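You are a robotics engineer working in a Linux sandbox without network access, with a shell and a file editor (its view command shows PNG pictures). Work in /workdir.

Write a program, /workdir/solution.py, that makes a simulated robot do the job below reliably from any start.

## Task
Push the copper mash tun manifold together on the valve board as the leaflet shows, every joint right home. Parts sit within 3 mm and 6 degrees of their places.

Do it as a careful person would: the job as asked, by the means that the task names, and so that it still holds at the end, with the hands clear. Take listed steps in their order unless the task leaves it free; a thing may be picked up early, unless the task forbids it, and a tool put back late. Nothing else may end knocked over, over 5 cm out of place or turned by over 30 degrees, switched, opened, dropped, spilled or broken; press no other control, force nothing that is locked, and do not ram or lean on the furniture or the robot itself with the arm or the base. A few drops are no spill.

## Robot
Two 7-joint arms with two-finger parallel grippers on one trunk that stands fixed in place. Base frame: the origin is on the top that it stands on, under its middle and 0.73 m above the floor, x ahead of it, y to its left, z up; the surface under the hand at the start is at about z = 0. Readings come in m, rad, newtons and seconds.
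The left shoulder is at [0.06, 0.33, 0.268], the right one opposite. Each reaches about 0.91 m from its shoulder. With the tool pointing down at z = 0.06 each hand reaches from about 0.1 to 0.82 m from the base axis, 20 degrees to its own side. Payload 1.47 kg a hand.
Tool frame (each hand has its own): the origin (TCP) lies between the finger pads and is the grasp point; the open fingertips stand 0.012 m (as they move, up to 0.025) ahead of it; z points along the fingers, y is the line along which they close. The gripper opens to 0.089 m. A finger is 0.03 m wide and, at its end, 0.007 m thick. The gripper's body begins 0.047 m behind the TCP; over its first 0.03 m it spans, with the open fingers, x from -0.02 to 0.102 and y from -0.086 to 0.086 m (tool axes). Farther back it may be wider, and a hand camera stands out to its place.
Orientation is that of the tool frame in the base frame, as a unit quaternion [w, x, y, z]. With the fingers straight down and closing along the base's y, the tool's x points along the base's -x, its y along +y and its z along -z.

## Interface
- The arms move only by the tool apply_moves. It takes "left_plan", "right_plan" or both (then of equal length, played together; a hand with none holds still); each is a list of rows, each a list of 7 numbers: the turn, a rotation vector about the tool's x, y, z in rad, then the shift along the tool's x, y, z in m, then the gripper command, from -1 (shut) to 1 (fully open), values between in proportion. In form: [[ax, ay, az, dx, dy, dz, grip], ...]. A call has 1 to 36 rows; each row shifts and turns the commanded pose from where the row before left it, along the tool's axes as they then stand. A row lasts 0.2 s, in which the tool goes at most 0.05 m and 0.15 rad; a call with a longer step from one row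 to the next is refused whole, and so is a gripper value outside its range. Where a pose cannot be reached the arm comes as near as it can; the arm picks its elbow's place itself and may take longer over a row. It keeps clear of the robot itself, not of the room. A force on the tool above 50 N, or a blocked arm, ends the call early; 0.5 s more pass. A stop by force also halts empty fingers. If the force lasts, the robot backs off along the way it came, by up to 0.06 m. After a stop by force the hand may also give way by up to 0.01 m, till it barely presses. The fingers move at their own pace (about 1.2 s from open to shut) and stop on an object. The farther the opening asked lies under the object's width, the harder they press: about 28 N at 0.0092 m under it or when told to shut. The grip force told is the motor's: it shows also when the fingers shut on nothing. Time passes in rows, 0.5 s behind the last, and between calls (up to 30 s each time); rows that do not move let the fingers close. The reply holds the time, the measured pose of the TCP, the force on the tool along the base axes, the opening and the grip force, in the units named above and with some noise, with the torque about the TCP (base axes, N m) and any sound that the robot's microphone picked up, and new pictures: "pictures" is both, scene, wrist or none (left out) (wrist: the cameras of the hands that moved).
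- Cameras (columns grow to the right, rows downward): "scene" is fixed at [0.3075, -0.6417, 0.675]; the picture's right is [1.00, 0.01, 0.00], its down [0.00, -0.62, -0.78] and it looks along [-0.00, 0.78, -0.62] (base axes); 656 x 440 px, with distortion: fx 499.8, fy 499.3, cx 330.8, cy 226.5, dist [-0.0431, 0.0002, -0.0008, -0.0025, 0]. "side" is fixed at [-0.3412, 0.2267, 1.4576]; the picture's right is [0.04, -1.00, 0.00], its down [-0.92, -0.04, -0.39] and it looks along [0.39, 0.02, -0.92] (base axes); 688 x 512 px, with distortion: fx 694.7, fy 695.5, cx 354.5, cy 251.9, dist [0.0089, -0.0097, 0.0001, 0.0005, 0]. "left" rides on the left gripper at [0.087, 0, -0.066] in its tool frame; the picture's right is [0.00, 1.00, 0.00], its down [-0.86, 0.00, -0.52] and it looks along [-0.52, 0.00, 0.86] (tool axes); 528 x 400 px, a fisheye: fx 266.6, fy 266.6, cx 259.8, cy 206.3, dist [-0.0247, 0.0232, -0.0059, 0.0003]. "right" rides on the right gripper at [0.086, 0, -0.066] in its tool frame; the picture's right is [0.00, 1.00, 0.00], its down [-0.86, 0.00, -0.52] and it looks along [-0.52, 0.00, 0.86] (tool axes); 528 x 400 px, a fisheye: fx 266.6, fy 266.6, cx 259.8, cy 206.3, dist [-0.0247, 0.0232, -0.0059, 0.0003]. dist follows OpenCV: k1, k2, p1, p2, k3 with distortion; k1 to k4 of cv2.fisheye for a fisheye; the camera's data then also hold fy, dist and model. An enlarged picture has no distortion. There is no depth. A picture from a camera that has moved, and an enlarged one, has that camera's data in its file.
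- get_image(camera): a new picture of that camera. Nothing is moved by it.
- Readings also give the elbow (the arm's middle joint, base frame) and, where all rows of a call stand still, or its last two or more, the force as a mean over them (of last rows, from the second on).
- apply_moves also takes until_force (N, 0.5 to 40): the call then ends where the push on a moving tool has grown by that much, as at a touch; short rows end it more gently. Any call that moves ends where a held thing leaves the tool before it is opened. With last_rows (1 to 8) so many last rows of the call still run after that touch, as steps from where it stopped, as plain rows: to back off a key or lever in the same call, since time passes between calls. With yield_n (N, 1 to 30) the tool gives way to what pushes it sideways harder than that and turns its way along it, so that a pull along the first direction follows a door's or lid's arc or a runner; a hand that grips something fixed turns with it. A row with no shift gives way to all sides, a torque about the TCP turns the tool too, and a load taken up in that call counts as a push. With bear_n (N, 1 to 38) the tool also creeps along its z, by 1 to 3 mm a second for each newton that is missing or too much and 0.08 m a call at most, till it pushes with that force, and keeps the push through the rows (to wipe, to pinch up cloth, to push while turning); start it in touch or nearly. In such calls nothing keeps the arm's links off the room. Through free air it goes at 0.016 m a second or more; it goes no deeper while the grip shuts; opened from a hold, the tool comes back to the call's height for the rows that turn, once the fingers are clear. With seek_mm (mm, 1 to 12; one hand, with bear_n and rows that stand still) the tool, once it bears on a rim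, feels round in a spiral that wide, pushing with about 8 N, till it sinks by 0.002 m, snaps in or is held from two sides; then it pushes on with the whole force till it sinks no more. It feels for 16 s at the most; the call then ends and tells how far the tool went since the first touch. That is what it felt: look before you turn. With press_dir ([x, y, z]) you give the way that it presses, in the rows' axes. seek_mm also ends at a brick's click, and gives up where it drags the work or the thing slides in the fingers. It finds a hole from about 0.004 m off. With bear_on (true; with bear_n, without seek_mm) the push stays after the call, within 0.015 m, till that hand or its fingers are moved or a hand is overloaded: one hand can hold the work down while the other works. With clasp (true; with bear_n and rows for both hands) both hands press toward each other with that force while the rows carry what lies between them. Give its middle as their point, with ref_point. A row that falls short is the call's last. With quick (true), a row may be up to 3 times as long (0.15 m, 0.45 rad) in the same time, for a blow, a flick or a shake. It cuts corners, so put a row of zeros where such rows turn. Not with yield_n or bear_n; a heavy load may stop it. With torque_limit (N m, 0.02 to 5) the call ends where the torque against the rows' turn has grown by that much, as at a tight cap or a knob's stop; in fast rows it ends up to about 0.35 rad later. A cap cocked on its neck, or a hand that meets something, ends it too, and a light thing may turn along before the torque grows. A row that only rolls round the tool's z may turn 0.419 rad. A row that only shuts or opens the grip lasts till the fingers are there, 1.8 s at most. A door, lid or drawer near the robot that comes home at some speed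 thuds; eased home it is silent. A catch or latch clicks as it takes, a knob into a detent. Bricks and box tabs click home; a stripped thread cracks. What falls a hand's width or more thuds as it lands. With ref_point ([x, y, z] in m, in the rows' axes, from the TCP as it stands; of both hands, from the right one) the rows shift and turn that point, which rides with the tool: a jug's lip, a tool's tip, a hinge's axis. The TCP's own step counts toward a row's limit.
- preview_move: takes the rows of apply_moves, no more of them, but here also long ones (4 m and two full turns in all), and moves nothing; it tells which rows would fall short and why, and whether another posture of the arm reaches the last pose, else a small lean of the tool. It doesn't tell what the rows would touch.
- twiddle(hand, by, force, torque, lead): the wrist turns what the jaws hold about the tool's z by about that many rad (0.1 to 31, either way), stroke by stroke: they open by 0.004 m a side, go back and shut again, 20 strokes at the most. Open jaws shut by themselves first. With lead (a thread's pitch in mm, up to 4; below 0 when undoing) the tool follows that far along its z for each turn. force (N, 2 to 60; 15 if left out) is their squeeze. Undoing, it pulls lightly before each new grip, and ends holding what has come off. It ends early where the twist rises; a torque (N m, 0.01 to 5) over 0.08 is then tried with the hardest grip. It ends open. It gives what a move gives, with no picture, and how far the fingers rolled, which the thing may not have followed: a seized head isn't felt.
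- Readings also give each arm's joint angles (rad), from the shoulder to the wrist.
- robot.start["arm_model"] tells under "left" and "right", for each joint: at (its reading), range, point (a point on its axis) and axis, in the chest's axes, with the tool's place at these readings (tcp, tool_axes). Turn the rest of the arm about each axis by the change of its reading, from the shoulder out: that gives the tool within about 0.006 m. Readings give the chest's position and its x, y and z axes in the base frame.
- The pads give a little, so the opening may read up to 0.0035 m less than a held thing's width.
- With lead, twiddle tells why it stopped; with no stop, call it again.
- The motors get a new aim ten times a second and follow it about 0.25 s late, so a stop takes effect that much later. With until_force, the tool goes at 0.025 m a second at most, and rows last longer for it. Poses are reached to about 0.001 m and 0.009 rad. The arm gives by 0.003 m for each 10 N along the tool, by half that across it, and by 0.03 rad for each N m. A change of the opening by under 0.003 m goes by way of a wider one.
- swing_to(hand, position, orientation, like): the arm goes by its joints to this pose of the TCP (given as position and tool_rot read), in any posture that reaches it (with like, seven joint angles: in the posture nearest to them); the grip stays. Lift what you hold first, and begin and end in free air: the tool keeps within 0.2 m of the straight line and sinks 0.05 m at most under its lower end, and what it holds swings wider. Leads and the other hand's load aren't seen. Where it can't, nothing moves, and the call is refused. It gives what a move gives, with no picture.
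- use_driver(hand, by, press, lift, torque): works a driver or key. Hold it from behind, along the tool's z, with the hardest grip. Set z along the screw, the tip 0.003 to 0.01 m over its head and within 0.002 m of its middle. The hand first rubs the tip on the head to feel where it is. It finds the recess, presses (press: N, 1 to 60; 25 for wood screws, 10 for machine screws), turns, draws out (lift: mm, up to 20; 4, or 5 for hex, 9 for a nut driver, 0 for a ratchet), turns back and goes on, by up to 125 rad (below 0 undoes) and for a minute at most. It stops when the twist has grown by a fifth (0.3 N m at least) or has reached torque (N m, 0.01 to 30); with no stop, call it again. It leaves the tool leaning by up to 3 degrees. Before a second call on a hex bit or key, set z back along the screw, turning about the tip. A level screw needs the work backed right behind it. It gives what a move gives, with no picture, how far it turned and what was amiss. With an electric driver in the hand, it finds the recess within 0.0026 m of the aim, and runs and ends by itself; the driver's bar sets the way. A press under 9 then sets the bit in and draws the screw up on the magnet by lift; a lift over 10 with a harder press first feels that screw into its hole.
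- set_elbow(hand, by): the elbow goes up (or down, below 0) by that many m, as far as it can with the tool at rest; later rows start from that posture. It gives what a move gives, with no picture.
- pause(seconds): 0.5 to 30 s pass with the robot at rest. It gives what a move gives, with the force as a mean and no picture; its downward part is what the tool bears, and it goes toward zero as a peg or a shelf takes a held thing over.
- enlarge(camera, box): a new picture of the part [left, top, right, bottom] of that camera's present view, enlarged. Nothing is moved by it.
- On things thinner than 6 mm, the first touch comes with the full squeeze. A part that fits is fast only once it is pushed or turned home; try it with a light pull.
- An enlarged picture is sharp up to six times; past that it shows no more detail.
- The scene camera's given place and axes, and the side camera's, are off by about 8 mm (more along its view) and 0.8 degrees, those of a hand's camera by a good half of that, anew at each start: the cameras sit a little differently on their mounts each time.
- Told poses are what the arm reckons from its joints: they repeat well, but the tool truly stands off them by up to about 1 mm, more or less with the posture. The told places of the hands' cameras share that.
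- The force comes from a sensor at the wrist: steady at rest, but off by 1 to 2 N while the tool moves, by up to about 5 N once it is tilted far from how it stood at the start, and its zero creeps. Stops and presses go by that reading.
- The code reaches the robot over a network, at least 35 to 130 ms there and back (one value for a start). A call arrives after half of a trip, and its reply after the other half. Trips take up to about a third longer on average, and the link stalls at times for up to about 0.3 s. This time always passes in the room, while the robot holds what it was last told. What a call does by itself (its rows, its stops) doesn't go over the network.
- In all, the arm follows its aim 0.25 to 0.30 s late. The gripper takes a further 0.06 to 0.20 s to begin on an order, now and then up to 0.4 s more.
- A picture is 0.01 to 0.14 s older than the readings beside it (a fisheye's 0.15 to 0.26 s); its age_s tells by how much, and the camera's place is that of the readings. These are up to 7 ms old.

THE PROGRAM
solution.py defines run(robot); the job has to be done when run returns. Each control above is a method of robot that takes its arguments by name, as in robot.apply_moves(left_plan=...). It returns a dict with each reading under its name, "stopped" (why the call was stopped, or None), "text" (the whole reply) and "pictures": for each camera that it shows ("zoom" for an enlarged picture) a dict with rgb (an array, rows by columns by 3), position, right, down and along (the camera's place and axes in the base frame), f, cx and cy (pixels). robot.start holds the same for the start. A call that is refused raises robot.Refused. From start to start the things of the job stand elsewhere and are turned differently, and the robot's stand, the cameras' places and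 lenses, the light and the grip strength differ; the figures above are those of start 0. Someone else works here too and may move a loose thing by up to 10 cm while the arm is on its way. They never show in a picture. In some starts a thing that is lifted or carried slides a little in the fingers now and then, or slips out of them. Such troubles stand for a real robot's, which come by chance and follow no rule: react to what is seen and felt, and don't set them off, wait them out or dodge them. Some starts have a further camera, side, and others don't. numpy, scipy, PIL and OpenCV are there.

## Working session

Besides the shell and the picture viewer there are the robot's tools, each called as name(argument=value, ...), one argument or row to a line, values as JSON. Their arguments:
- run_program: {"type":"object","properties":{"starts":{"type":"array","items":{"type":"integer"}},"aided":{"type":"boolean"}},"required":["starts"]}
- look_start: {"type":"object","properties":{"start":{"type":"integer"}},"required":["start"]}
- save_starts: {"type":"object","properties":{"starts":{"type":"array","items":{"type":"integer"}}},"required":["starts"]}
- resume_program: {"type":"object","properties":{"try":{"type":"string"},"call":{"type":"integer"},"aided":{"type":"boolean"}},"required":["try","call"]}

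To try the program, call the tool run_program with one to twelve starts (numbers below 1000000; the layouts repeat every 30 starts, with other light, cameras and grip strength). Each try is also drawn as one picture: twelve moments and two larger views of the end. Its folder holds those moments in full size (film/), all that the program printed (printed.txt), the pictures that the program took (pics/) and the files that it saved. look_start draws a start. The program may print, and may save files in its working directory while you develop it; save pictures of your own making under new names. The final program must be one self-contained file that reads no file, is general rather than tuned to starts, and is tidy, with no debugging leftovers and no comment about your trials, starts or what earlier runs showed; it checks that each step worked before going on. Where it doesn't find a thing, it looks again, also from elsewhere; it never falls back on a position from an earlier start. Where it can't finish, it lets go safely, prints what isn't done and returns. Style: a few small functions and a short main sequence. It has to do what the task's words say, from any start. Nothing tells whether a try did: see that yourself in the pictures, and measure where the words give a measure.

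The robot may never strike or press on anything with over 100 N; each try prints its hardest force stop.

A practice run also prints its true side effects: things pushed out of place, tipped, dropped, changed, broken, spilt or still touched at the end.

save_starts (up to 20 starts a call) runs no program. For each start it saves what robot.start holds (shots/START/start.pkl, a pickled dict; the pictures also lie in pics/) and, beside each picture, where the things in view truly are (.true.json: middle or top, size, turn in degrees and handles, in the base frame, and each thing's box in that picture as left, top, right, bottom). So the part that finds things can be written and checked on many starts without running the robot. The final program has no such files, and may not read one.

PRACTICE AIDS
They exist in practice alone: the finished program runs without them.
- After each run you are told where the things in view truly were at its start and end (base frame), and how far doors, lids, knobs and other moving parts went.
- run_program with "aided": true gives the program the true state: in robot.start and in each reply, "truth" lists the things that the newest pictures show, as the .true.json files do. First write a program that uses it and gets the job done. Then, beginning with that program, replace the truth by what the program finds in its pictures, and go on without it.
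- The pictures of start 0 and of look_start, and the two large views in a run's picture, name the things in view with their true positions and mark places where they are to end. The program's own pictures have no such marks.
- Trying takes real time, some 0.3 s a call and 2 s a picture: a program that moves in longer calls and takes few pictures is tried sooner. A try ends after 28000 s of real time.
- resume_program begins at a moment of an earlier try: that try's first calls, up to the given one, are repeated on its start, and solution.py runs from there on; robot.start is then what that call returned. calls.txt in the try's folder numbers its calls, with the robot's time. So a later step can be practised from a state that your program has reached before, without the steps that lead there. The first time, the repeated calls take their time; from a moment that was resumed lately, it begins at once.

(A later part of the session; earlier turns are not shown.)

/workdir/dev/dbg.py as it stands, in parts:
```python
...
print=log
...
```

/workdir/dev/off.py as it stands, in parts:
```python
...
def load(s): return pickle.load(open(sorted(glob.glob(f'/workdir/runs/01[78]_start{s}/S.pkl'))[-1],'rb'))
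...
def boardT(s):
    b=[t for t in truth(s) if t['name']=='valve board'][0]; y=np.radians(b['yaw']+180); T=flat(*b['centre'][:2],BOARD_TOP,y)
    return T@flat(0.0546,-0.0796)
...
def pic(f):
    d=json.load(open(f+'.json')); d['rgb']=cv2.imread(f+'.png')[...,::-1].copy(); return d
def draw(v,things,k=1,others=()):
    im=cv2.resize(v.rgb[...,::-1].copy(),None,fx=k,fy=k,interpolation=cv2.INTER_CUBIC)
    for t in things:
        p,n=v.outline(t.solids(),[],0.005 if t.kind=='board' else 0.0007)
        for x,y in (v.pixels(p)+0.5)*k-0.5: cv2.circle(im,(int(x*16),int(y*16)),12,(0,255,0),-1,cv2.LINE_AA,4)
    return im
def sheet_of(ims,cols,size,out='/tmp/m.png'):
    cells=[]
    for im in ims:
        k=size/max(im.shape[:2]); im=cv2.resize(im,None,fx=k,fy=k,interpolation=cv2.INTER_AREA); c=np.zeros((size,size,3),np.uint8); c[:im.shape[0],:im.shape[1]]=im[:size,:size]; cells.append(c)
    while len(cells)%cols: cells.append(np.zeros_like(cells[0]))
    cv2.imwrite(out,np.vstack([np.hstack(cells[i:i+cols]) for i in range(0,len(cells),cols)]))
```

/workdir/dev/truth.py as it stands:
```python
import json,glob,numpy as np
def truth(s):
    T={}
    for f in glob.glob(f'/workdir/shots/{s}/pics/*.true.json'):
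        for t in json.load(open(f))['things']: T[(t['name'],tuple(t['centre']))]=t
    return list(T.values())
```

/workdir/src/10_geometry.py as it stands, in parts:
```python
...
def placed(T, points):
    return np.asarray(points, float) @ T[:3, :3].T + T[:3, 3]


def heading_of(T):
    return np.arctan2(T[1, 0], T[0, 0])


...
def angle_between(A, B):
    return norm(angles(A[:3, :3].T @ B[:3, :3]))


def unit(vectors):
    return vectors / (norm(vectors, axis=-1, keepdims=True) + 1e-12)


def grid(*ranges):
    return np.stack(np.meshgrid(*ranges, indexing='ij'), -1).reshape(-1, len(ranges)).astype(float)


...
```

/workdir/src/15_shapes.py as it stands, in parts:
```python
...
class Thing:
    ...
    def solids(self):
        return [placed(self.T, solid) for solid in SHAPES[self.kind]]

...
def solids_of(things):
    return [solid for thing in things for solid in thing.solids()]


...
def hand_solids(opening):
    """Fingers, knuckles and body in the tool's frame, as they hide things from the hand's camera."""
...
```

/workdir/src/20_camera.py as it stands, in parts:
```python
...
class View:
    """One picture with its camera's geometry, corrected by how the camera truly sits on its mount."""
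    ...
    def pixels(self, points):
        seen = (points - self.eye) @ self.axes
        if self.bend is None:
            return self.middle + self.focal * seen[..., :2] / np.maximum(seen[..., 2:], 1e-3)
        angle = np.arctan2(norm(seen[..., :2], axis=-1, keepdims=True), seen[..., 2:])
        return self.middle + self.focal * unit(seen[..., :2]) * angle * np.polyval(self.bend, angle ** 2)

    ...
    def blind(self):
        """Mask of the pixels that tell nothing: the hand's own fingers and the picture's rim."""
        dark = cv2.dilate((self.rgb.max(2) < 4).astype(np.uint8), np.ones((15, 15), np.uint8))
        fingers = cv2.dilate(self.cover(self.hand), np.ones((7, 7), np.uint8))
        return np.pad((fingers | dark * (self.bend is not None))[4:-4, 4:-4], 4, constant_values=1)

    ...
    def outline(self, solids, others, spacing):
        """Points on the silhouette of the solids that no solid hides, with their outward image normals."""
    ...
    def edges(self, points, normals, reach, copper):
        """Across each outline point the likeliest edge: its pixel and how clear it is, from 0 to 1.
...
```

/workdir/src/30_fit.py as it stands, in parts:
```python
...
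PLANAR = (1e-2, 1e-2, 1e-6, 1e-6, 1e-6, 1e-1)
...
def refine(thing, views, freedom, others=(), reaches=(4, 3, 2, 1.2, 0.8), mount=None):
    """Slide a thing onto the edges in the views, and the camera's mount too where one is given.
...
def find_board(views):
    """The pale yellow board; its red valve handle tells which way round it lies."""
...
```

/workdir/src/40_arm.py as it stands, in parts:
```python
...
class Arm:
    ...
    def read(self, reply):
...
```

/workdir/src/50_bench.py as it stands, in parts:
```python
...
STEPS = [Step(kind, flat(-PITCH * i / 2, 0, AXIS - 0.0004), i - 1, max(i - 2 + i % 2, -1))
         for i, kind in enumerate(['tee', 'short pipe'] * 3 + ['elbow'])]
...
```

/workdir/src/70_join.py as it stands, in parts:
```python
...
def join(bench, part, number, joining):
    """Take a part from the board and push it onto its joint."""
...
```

View /workdir/runs/026_start0/film.png

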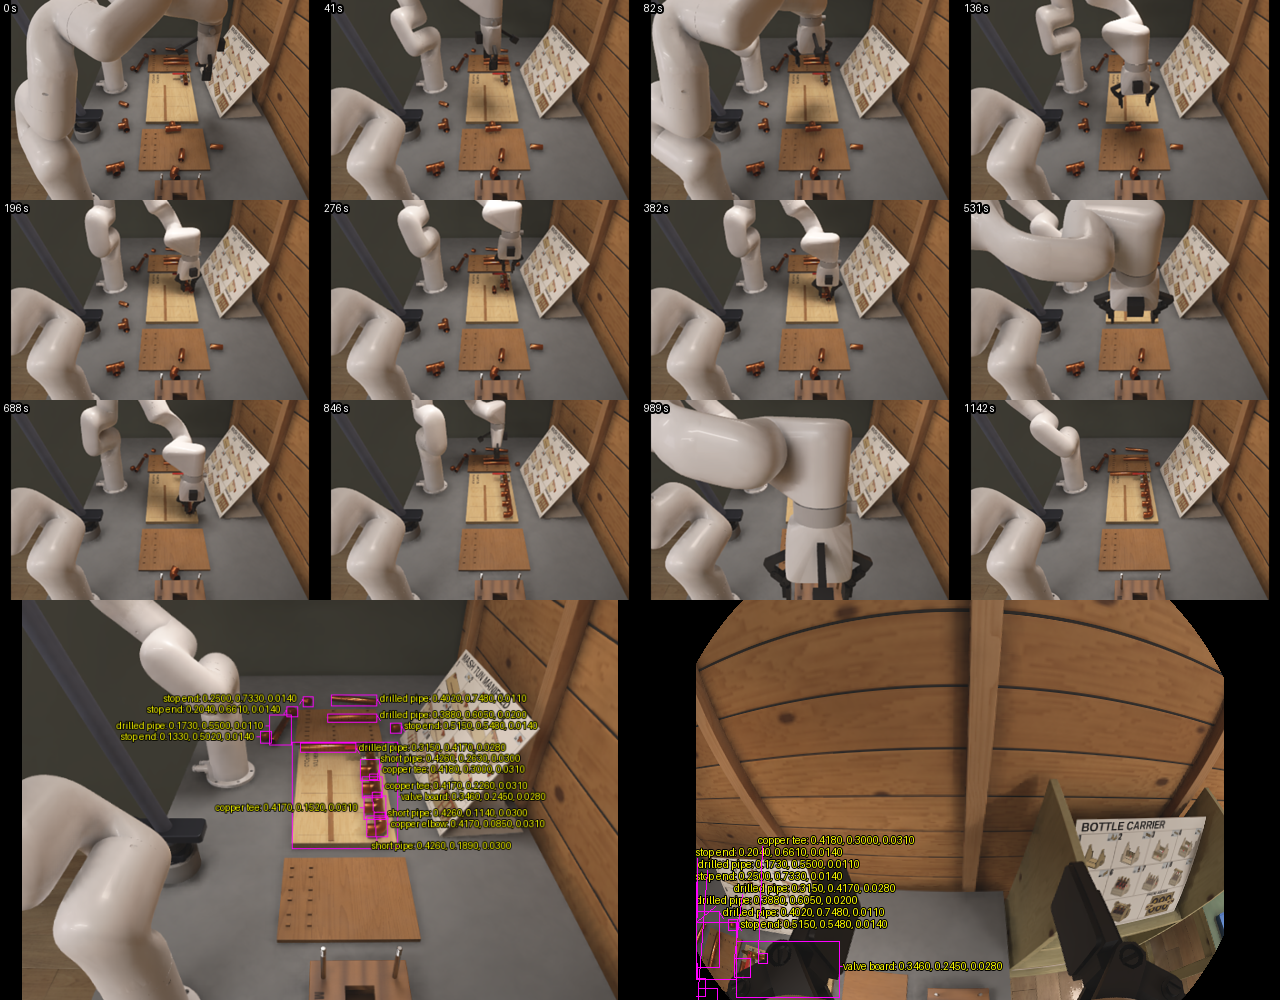

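```bash
cd /workdir && cat > dev/t18.py <<'E'
exec(open('/workdir/dev/off.py').read())
# all pairs of board-finding views in the runs
def pairs(pattern):
    for r in sorted(glob.glob(pattern)):
        s=int(r.split('start')[1]); cks=sorted(glob.glob(r+'/ck/*.pkl'))
        if not cks: continue
        ck=pickle.load(open(cks[0],'rb')); group=[]; seen=0
        for f in sorted(glob.glob(r+'/pics/*.json')):
            h=f.split('_')[-1][:-5]
            if h not in('left','right') or f.endswith(('000_left.json','000_right.json')): continue
            p=json.load(open(f))
            if abs(p['position'][2]-0.45)<0.004:
                v=View(pic(f[:-5]),ck['arms'][h]['mount']); now=v.told@inv(ck['arms'][h]['lens']); v.hand=[placed(now,x) for x in hand_solids(0.0888)]+[placed(now,x) for x in hand_solids(0.052)]*(seen>0); v.name=f.split('/')[-1][:-5]
                group.append(v)
                if h=='right':
                    seen+=1
                    if seen<=3: yield s,r,group,ck
                    group=[]
if __name__=='__main__':
  for s,r,views,ck in pairs(sys.argv[1]):
    b=find_board(views)
    if b: q=refine(b, views, PLANAR, reaches=(12, 10, 8, 4, 3)).sum(0)
    print(r,[v.name for v in views],b and ((b.place-boardT(s)[:3,3]).round(3),round(np.degrees(angle_between(b.T,boardT(s)))),q))
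E
python3 dev/t18.py 'runs/02[456]_start*'; awk -F'[][ ]' '$2>=546 && $2<=860' runs/026_start8/log.txt | grep -v "recognise1" | cut -c1-190
```

```text
runs/024_start0 ['005_left', '010_right'] (array([-0.   ,  0.001,  0.   ]), 0, array([1.2027, 1.225 ]))
runs/024_start6 ['005_left', '010_right'] (array([ 0.002, -0.   ,  0.   ]), 0, array([1.2057, 1.225 ]))
runs/024_start8 ['005_left', '010_right'] (array([-0.   , -0.001,  0.   ]), 0, array([1.1991, 1.225 ]))
runs/024_start9 ['005_left', '010_right'] (array([-0.001,  0.001,  0.   ]), 0, array([1.1605, 1.175 ]))
runs/026_start0 ['005_left', '010_right'] (array([ 0., -0., -0.]), 0, array([1.2121, 1.225 ]))
runs/026_start0 ['703_left', '707_right'] (array([0.   , 0.001, 0.   ]), 0, array([1.0328, 1.15  ]))
runs/026_start0 ['713_right'] (array([-0.17 , -1.029,  0.   ]), 178, array([0.1025, 0.54  ]))
runs/026_start6 ['005_left', '010_right'] (array([0.001, 0.001, 0.   ]), 0, array([1.2095, 1.225 ]))
runs/026_start6 ['305_left', '310_right'] (array([0.001, 0.001, 0.   ]), 0, array([1.0209, 1.035 ]))
runs/026_start8 ['005_left', '010_right'] (array([-0.001, -0.   ,  0.   ]), 0, array([1.2168, 1.225 ]))
runs/026_start8 ['787_left', '792_right'] (array([-0.001, -0.   ,  0.   ]), 0, array([0.9633, 1.025 ]))
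runs/026_start9 ['005_left', '010_right'] (array([-0.   , -0.001,  0.   ]), 0, array([1.1707, 1.19  ]))
runs/026_start9 ['149_left', '153_right'] (array([-0.   , -0.001,  0.   ]), 0, array([1.1743, 1.19  ]))
[546 737s]   confirmed True elbow 153/179 0.2s | copper elbow err [-0.1  0.1 -0.4] dyaw 0.5 ttilt 0
[546 737s]   measured 6 [ 1.5 -0.2] fault 0.7 right
[546 737s] JOINED 6 right -1 0.63 0:[1.2 -0.3]T[0.7 -1.2] 2:[0.6 0. ]T[1.7 -0.5] 4:[0.9 -0.5]T[1.5 -0.8] 6:[1.5 -0.2]T[1.9 -1. ]
[552 742s]   recognise2 0.6s drilled pipe [ 0.3672 -0.0615  0.0098] yaw -1 tilt 0.3 q 0.94 | drilled pipe err [-0.8  0.5 -1.2] dyaw 0.2 ttilt 163
[552 742s]   plan 1.0s None
[558 766s] SHOVED right drilled pipe [ 0.4173 -0.0623  0.0098] [ 0.056  -0.0008  0.    ] [-0. -0. -1.]
[564 770s]   recognise2 0.7s drilled pipe [ 0.4159 -0.0636  0.0072] yaw 179 tilt 0.7 q 0.91 | drilled pipe err [-2.1 -0.6 -3.8] dyaw -180.0 ttilt 169
[564 770s]   plan 0.9s None
[570 809s] SHOVED right drilled pipe [ 0.2858 -0.0614  0.0072] [-0.136   0.0023  0.    ] [ 0.  0. -1.]
[576 813s]   recognise2 0.6s drilled pipe [ 0.2863 -0.0588  0.0093] yaw -1 tilt 0.4 q 0.94 | drilled pipe err [ 0.3  0.2 -1.7] dyaw -0.3 ttilt 169
[576 813s]   plan 10.4s right cost 1.00 w 0.022 z [-0. -0. -1.] lay z [ 0.01 -0.   -1.  ]
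[580 833s]   confirmed True drilled pipe 294/330 0.0s | drilled pipe err [-0.6  1.3 -1.7] dyaw -0.3 ttilt 169
[589 849s]   carried 0.1s posture differs [-0.25 -0.22  0.    2.83  0.    0.51 -0.23] [ 0.42 -0.28 -0.74  2.82 -0.36  0.55  0.03]
[590 852s]   stop: stopped in row 11 (right hand): FORCE
[592 854s] FETCHED drilled pipe [0.0802 0.1542 0.0097]
[598 859s]   recognise2 0.6s drilled pipe [ 0.4256 -0.4066  0.0255] yaw -2 tilt 0.6 q 0.91 | drilled pipe err [-1.4  0.4 -2.5] dyaw 0.4 ttilt 169
[598 859s]   plan 11.0s right cost 1.30 w 0.022 z [ 0.3  -0.01 -0.96] lay z [ 0.29 -0.01 -0.96]
[604 875s]   confirmed True drilled pipe 326/368 0.0s | drilled pipe err [-0.9  0.6 -2.5] dyaw 0.4 ttilt 169
[613 887s]   carried 0.0s 
[614 890s]   stop: stopped in row 12 (right hand): FORCE
[616 892s] FETCHED drilled pipe [0.0796 0.1508 0.0079]
[622 897s]   recognise2 0.6s drilled pipe [ 0.4254 -0.4061  0.0259] yaw 179 tilt 0.7 q 0.91 | drilled pipe err [-1.6 -0.1 -2.1] dyaw -179.9 ttilt 169
[626 900s]   confirmed True tee 182/209 0.2s | copper tee err [ 0.3 -0.2 -0.4] dyaw -0.0 ttilt 0
[626 900s]   measured 0 [ 0.6 -0.3] fault 0.4 right
[632 906s]   confirmed True drilled pipe 313/368 0.0s | drilled pipe err [-0.5 -0.   0.5] dyaw -179.9 ttilt 169
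[641 918s]   carried 0.0s 
[644 920s]   confirmed True drilled pipe 38/49 0.0s | drilled pipe err [-0.4  0.5  0.5] dyaw -179.6 ttilt 169
[647 929s]     creep miss [-0.7 -0.2  0.5] F [ 0.8 -0.8  1.1]
[648 931s]     creep miss [-0.4  0.1 -1. ] F [ 0.6 -0.5  1.8]
[649 932s]     creep miss [ 0.5 -0.2  0.2] F [ 0.4 -0.3  1.5]
[650 933s]     creep miss [-0.1  0.3  0.4] F [ 0.7 -0.7  1.4]
[656 937s]   confirmed True tee 173/190 0.2s | copper tee err [-0.5  0.4 -0.4] dyaw -0.2 ttilt 0
[656 937s]   measured 0 [ 0.5 -0.1] fault 0.3 right
[660 940s]   confirmed True drilled pipe 262/293 0.2s | drilled pipe err [-0.3 -0.   1. ] dyaw 180.0 ttilt 169
[660 940s]   measured 7 [-0.1 -0.4] fault 0.4 right
[660 940s] JOINED 7 right 1 1.75 0:[0.5 -0.1]T[0.8 -0.2] 2:[0.6 0. ]T[0.6 -0.5] 4:[0.9 -0.5]T[1.5 -0.8] 6:[1.5 -0.2]T[1.9 -0.9] 7:[-0.1 -0.4]T[0.2 4. ]
[666 946s]   recognise2 0.6s drilled pipe [ 0.1393 -0.0139  0.0091] yaw 49 tilt 0.4 q 0.94 | drilled pipe err [-0.7  0.1 -1.9] dyaw 179.9 ttilt 0
[666 946s]   plan 9.0s right cost 0.23 w 0.022 z [ 0. -0. -1.] lay z [-0.01  0.   -1.  ]
[670 966s]   confirmed True drilled pipe 315/368 0.0s | drilled pipe err [ 0.2 -0.1 -1.9] dyaw 179.9 ttilt 0
[680 986s]   carried 0.1s posture differs [-0.2   0.03  0.    2.56 -0.01  0.55 -0.18] [ 0.25  0.04 -0.44  2.56  0.02  0.55 -0.2 ]
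[681 989s]   stop: stopped in row 11 (right hand): FORCE
[683 991s] FETCHED drilled pipe [0.0795 0.1572 0.0087]
[683 991s]   posture differs right [-0.2  -0.19  0.    2.47 -0.    0.86 -0.2 ] [ 0.22 -0.21 -0.42  2.46 -0.11  0.88 -0.1 ]
[688 994s]   recognise2 0.6s drilled pipe [ 0.4333 -0.4077  0.0266] yaw -1 tilt 0.7 q 0.89 | drilled pipe err [-1.7  0.3 -1.4] dyaw -0.1 ttilt 11
[692 998s]   confirmed True tee 189/209 0.3s | copper tee err [-0.6 -0.4 -0.4] dyaw 0.1 ttilt 0
[692 998s]   measured 2 [ 0.5 -0.3] fault 0.5 right
[698 1003s]   confirmed True drilled pipe 287/326 0.0s | drilled pipe err [1.  0.2 0.5] dyaw 180.0 ttilt 11
[707 1016s]   carried 0.0s 
[710 1018s]   confirmed True drilled pipe 26/42 0.0s | drilled pipe err [ 1.4 -0.3  0.1] dyaw -179.5 ttilt 11
[713 1027s]     creep miss [0.2 0.  0.3] F [ 0.2 -0.7  1.8]
[714 1029s]     creep miss [ 0.1 -0.3 -0.3] F [ 0.4 -0.3  2.1]
[715 1030s]     creep miss [-0.8  0.1 -0. ] F [ 0.4 -0.5  2.2]
[716 1031s]     creep miss [ 0.2 -0.6  0.3] F [ 0.4 -0.4  2.1]
[722 1036s]   confirmed True tee 162/178 0.2s | copper tee err [ 0.1  0.3 -0.4] dyaw -0.4 ttilt 0
[722 1036s]   measured 2 [-0.1 -0.9] fault 1.3 right
[726 1038s]   confirmed True drilled pipe 246/270 0.2s | drilled pipe err [-0.8 -0.5  1. ] dyaw -179.7 ttilt 11
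[726 1038s] With 8 parts fitted: the drilled pipe is not in its joint.
[743 1062s]   confirmed True tee 154/188 0.2s | copper tee err [-0.5  0.7 -0.4] dyaw -0.3 ttilt 0
[743 1062s]   measured 0 [0.1 0.2] fault 0.7 right
[747 1065s]   confirmed True tee 152/187 0.3s | copper tee err [-0.1  0.6 -0.4] dyaw -0.7 ttilt 0
[747 1065s]   measured 2 [-0.4 -0.7] fault 1.3 right
[751 1068s]   confirmed True tee 169/216 0.3s | copper tee err [-0.5 -0.2 -0.4] dyaw 0.0 ttilt 0
[751 1068s]   measured 4 [ 0.1 -0.5] fault 0.9 right
[755 1070s]   confirmed True elbow 163/185 0.2s | copper elbow err [-0.2 -0.6 -0.4] dyaw 0.6 ttilt 0
[755 1070s]   measured 6 [ 0.9 -0.3] fault 0.3 right
[759 1073s]   confirmed True drilled pipe 282/300 0.2s | drilled pipe err [-0.3  0.4  1. ] dyaw -179.9 ttilt 169
[759 1073s]   measured 7 [-0.9  4.3] fault 5.1 right
[761 1073s]   confirmed True drilled pipe 284/301 0.2s | drilled pipe err [-0.3  0.4  1. ] dyaw -179.9 ttilt 169
[761 1073s]   measured 7 [-1.   4.2] fault 5.1 right
[767 1080s]   confirmed True drilled pipe 251/305 0.0s | drilled pipe err [-0.5 -0.4  1. ] dyaw 179.9 ttilt 169
[772 1088s]     creep miss [0.6 0.5 0.2] F [ 0.9 -1.1  1. ]
[773 1088s]     creep miss [-0.1 -0.3  0.2] F [0.8 0.1 1.2]
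[779 1093s]   confirmed True tee 162/182 0.3s | copper tee err [-0.1  0.2 -0.4] dyaw 0.3 ttilt 0
[779 1093s]   measured 0 [ 0.2 -0.4] fault 0.7 right
[783 1097s]   confirmed True drilled pipe 251/281 0.2s | drilled pipe err [-0.4  0.6  1. ] dyaw -179.8 ttilt 169
[783 1097s]   measured 7 [-0.6 -6. ] fault 5.2 right
[783 1097s] ADJUSTED 7 fault 5.2 0:[0.2 -0.4]T[0.7 -1.2] 2:[-0.4 -0.7]T[1. -1.5] 4:[0.1 -0.5]T[0.5 -0.8] 6:[0.9 -0.3]T[0.9 -1. ] 7:[-0.6 -6. ]T[0.3 -0.9]
[785 1097s]   confirmed True drilled pipe 243/278 0.2s | drilled pipe err [-2.1  0.6  1. ] dyaw -179.8 ttilt 169
[785 1097s]   measured 7 [-0.5 -8. ] fault 7.2 right
[791 1102s]   confirmed True drilled pipe 212/280 0.0s | drilled pipe err [-8.3  0.6  1. ] dyaw -179.9 ttilt 169
[796 1110s]     creep miss [ 1.5 -0.1  0. ] F [ 0.4 -0.7  1.2]
[797 1112s]     creep miss [-0.5 -0.3 -0.1] F [ 0.7 -0.1  1.1]
[798 1112s]     creep miss [ 0.3 -0.   0. ] F [ 0.5 -0.7  1.3]
[804 1117s]   confirmed True tee 164/184 0.3s | copper tee err [-0.6  0.  -0.4] dyaw -0.0 ttilt 0
[804 1117s]   measured 0 [ 0.5 -0.3] fault 0.4 right
[808 1121s]   confirmed True drilled pipe 266/295 0.2s | drilled pipe err [-0.1 -0.4  1. ] dyaw -179.8 ttilt 169
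[808 1121s]   measured 7 [0.3 1.1] fault 1.9 right
[808 1121s] ADJUSTED 7 fault 1.9 0:[0.5 -0.3]T[0.6 -0.2] 2:[-0.4 -0.7]T[0.9 -1.5] 4:[0.1 -0.5]T[0.5 -0.8] 6:[0.9 -0.3]T[0.9 -0.9] 7:[0.3 1.1]T[0.1 6. ]
[814 1128s]   recognise2 0.7s drilled pipe [0.3872 0.1049 0.0184] yaw -180 tilt 0.1 q 0.91 | drilled pipe err [-0.8 -0.1 -1.6] dyaw -179.9 ttilt 4
[814 1128s]   plan 5.4s right cost 0.38 w 0.022 z [ 0. -0. -1.] lay z [-0.  0. -1.]
[818 1140s]   confirmed True drilled pipe 317/368 0.0s | drilled pipe err [-0.6 -0.2 -1.6] dyaw -179.9 ttilt 4
[827 1155s]   carried 0.1s posture differs [-0.12  0.01  0.    2.58 -0.    0.55 -0.1 ] [ 0.2   0.02 -0.32  2.58  0.01  0.55 -0.1 ]
[828 1158s]   stop: stopped in row 11 (right hand): FORCE
[830 1160s] FETCHED drilled pipe [0.0471 0.1547 0.009 ]
[830 1160s]   posture differs right [-0.12 -0.21  0.    2.49 -0.    0.86 -0.12] [ 0.18 -0.22 -0.3   2.49 -0.07  0.87 -0.04]
[835 1164s]   recognise2 0.7s drilled pipe [ 0.4319 -0.3745  0.0259] yaw 179 tilt 0.3 q 0.89 | drilled pipe err [-2.1 -0.5 -2.1] dyaw 179.6 ttilt 11
[835 1164s]   plan 4.9s right cost 0.65 w 0.022 z [-0. -0. -1.] lay z [-0. -0. -1.]
[841 1174s]   confirmed True drilled pipe 318/368 0.0s | drilled pipe err [-0.7 -0.3  0.5] dyaw 179.6 ttilt 11
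[850 1185s]   carried 0.0s 
[851 1188s]   stop: stopped in row 10 (right hand): FORCE
[853 1190s] FETCHED drilled pipe [0.0472 0.1626 0.011 ]
[859 1195s]   recognise2 0.7s drilled pipe [ 0.4342 -0.3734  0.0269] yaw 179 tilt 0.3 q 0.89 | drilled pipe err [ 0.2 -0.4 -1.1] dyaw -179.9 ttilt 11
[859 1195s]   plan 5.9s right cost 0.95 w 0.022 z [-0. -0. -1.] lay z [-0. -0. -1.]
```

```bash
cd /workdir && cat > dev/t19.py <<'E'
exec(open('/workdir/dev/off.py').read())
# replay track_board on every low fisheye view, starting from the true board
def tracks(r,lo=0,hi=10**6):
    s=int(r.split('start')[1]); ck=pickle.load(open(sorted(glob.glob(r+'/ck/*.pkl'),key=lambda f:int(f.split('/')[-1][:-4]))[0],'rb'))
    for f in sorted(glob.glob(r+'/pics/*.json'),key=lambda f:int(f.split('/')[-1].split('_')[0])):
        h=f.split('_')[-1][:-5]; n=int(f.split('/')[-1].split('_')[0])
        if h not in('left','right') or not max(lo,115)<n<hi: continue
        p=json.load(open(f))
        if p['position'][2]<0.3:
            v=View(pic(f[:-5]),ck['arms'][h]['mount']); now=v.told@inv(ck['arms'][h]['lens']); v.hand=[placed(now,x) for g in (0.052,0.035,0.056) for x in hand_solids(g)]; v.name=f.split('/')[-1][:-5]
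            yield v,ck
if __name__=='__main__':
  ims=[]
  for v,ck in tracks(sys.argv[1],*map(int,sys.argv[2:])):
    B=ck['board'][1]; b=Thing('board',B); others=[Thing('leaflet',ck['leaflet'][1]),Thing('valve',B)]
    q=refine(b,[v],PLANAR,others,(8, 6, 4, 3, 2, 1.5, 1.2))[0]; d=placed(inv(B)@b.T,(-0.1,0.08,0))-(-0.1,0.08,0)
    if norm(d)>0.0012:
        print(v.name,(d*1e3).round(1),np.degrees(heading_of(inv(B)@b.T)).round(2),q); ims.append(draw(v,[b],1.5))
  if ims: sheet_of(ims[:4],2,780)
E
python3 dev/t19.py runs/026_start9;python3 dev/t19.py runs/026_start0 0 700; echo; python3 dev/t19.py runs/026_start8
```

```text
688_left [ 0.3 -2.9  0. ] -0.01 [0.3723 0.445 ]

655_right [ 0.1  2.  -0. ] -0.14 [0.2732 0.33  ]
684_right [-0.1  3.6 -0. ] 0.12 [0.3796 0.485 ]
714_right [ 0.2  4.1 -0. ] 0.15 [0.5349 0.6   ]
752_right [-0.   2.1  0. ] 0.03 [0.3715 0.475 ]
782_right [0.5 4.8 0. ] -0.21 [0.4445 0.52  ]
840_right [ 0.1  4.4 -0. ] 0.11 [0.5295 0.6   ]
842_right [ 0.1  4.5 -0. ] 0.1 [0.5255 0.595 ]
866_right [ 0.2  4.2 -0. ] 0.14 [0.5304 0.6   ]
898_right [ 0.4 -1.8 -0. ] 0.03 [0.4303 0.515 ]
922_right [ 0.1  1.6 -0. ] 0.1 [0.4475 0.535 ]
947_right [0.2 4.7 0. ] 0.02 [0.4061 0.49  ]
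1118_right [ 0.1 -1.8 -0. ] -0.06 [0.338 0.4  ]
```

View /tmp/m.png

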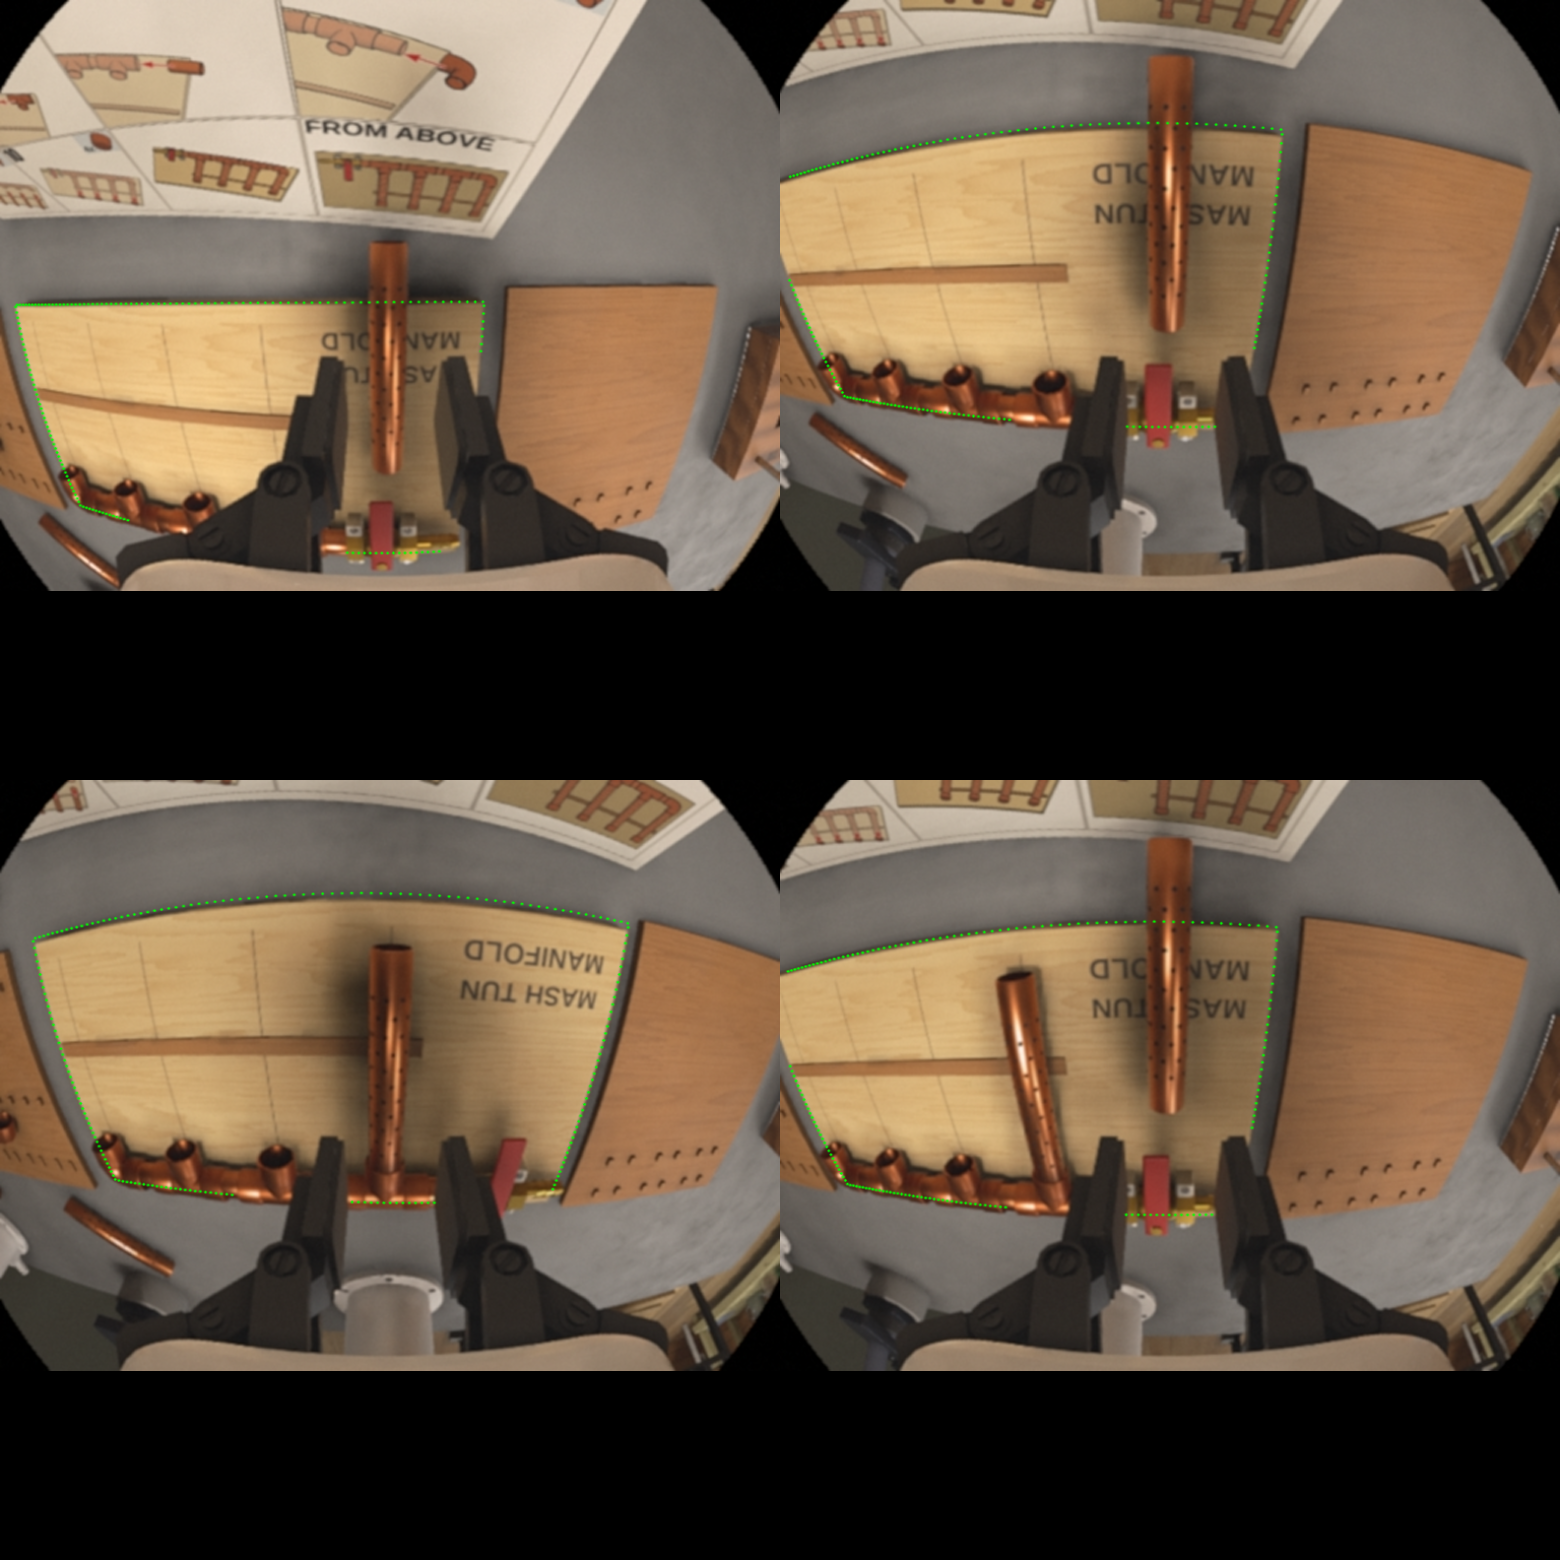

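```bash
cd /workdir && cat > dev/t20.py <<'E'
exec(open('/workdir/dev/t19.py').read().split("if __name__")[0])
for r,hi in (('runs/026_start0',700),('runs/026_start8',1000),('runs/026_start9',1000),('runs/026_start6',300)):
    A=[];S=[]
    for v,ck in tracks(r,0,hi):
        B=ck['board'][1]; b=Thing('board',B); others=[Thing('leaflet',ck['leaflet'][1]),Thing('valve',B)]+[Thing(s.kind,B@s.seat) for s in STEPS[:7]]
        p,n=v.outline(b.solids(),solids_of(others),0.005); f,h=v.edges(p,n,0.003,False); L=placed(inv(B),p); e=placed(inv(B),v.eye)
        side=np.argmin(np.abs(np.column_stack([L[:,0]+0.249,L[:,0]-0.1398,L[:,1]+0.0318,L[:,1]-0.191])),1); O=np.array([[-1,0,0],[1,0,0],[0,-1,0],[0,1,0]])[side]
        g=np.sum((v.pixels(p+1e-3*O@B[:3,:3].T)-v.pixels(p))*n,1)
        A.append(np.column_stack([side,np.degrees(np.arctan2(np.sum((e-L)*O,1),e[2])),np.sum((f-v.pixels(p))*n,1)/g,h]))
        for k,(y,o) in enumerate(((0.1017,-1),(0.1138,1))):
            L=grid(np.arange(-0.24,0.02,0.005),(y,),(0.0025,)); p=placed(B,L); d=v.pixels(p+1e-3*o*B[:3,1])-v.pixels(p); t=unit(v.pixels(p+1e-3*B[:3,0])-v.pixels(p)); n=unit(d-t*np.sum(d*t,1)[:,None]); g=np.sum(d*n,1)
            x,yy=np.round(v.pixels(p)).astype(int).T; ok=v.blind[np.clip(yy,0,399),np.clip(x,0,527)]==0
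            if ok.sum()<3: continue
            f,h=v.edges(p[ok],-n[ok],0.003,False)
            S.append(np.column_stack([np.full(ok.sum(),k),np.degrees(np.arctan2((e[1]-y)*o,e[2]))+0*h,np.sum((f-v.pixels(p[ok]))*n[ok],1)/g[ok],h]))
    print(r)
    for name,A,ns in (('board',np.vstack(A),4),('strip',np.vstack(S),2)):
      for s in range(ns):
        out=[]
        for lo in range(-60,50,15):
            k=(A[:,0]==s)&(A[:,1]>=lo)&(A[:,1]<lo+15)
            if k.sum()>30: q=np.percentile(A[k,2],(25,50,75)); out.append(f'{lo}:{q[1]:.1f}±{(q[2]-q[0])/2:.1f}/{A[k,3].mean():.1f}')
        print(' ',name,s,'  '.join(out))
E
python3 dev/t20.py
```

```text
runs/026_start0
  board 0 -60:-0.1±0.3/1.0  -45:0.1±0.1/1.0  -30:0.3±0.1/0.9  -15:0.3±0.1/1.0
  board 1 -30:-0.7±0.1/1.0  -15:-0.0±0.1/1.0
  board 2 -30:-0.0±0.1/1.0  -15:0.0±0.2/1.0  0:-0.1±0.1/1.0
  board 3 -60:0.4±0.3/1.0  -45:-0.1±0.1/1.0
  strip 0 0:1.1±0.2/1.0  15:2.1±0.1/1.0  30:2.7±0.1/1.0
  strip 1 -45:-1.0±0.1/1.0  -30:-0.6±0.1/1.0  -15:-0.6±0.1/1.0
runs/026_start8
  board 0 -60:-0.4±0.3/1.0  -45:-0.4±0.1/1.0  -30:-0.2±0.1/1.0  0:-0.1±0.1/1.0  15:0.2±0.1/1.0
  board 1 -60:0.9±0.3/1.0  -45:0.0±0.1/1.0  -30:-0.1±0.2/1.0  -15:0.1±0.2/1.0
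  board 2 -60:-4.7±1.1/0.8  -45:-0.1±0.2/0.9  -30:-0.1±0.1/1.0  -15:0.0±0.1/1.0
  board 3 -45:-0.3±0.2/1.0  -30:0.1±0.1/1.0  -15:0.1±0.2/1.0  0:0.6±0.2/1.0  15:0.4±0.1/0.9
  strip 0 -45:-1.2±0.2/0.9  -30:-1.0±0.2/0.9  -15:-0.3±0.2/0.8  0:0.6±0.2/0.9  15:1.9±0.2/1.0
  strip 1 -45:-1.0±0.1/0.9  -30:-1.0±0.1/1.0  -15:-0.2±0.1/0.9  0:0.6±0.2/0.8  15:1.9±0.2/0.9  30:2.5±0.2/0.9
runs/026_start9
  board 0 -60:0.3±0.4/1.0  -45:0.0±0.2/1.0  -30:-0.0±0.1/1.0  -15:0.3±0.2/1.0
  board 1 -60:-0.1±0.2/1.0  -45:-0.2±0.2/1.0  -30:-0.1±0.2/1.0
  board 2 -30:-0.0±0.2/1.0  -15:0.3±0.2/1.0  0:0.2±0.1/1.0  15:0.3±0.3/1.0
  board 3 -60:-0.0±0.2/0.9  -45:0.0±0.1/1.0  -30:0.1±0.1/1.0  15:0.1±0.1/1.0
  strip 0 -45:-0.6±0.2/1.0  0:1.2±0.3/0.9  15:2.0±0.4/1.0  30:3.3±0.4/0.9
  strip 1 -45:-1.5±0.3/0.9  -30:-0.9±0.2/0.9  -15:-0.6±0.2/0.9  30:2.2±0.2/0.9
runs/026_start6
  board 0 -60:0.1±0.4/1.0
  board 1 
  board 2 -30:-0.1±0.1/1.0  -15:0.1±0.1/1.0
  board 3 -45:-0.2±0.2/1.0
  strip 0 0:0.8±0.2/0.9  15:2.2±0.1/1.0
  strip 1 -45:-1.1±0.1/1.0  -30:-0.4±0.1/1.0  -15:-0.4±0.1/1.0
```

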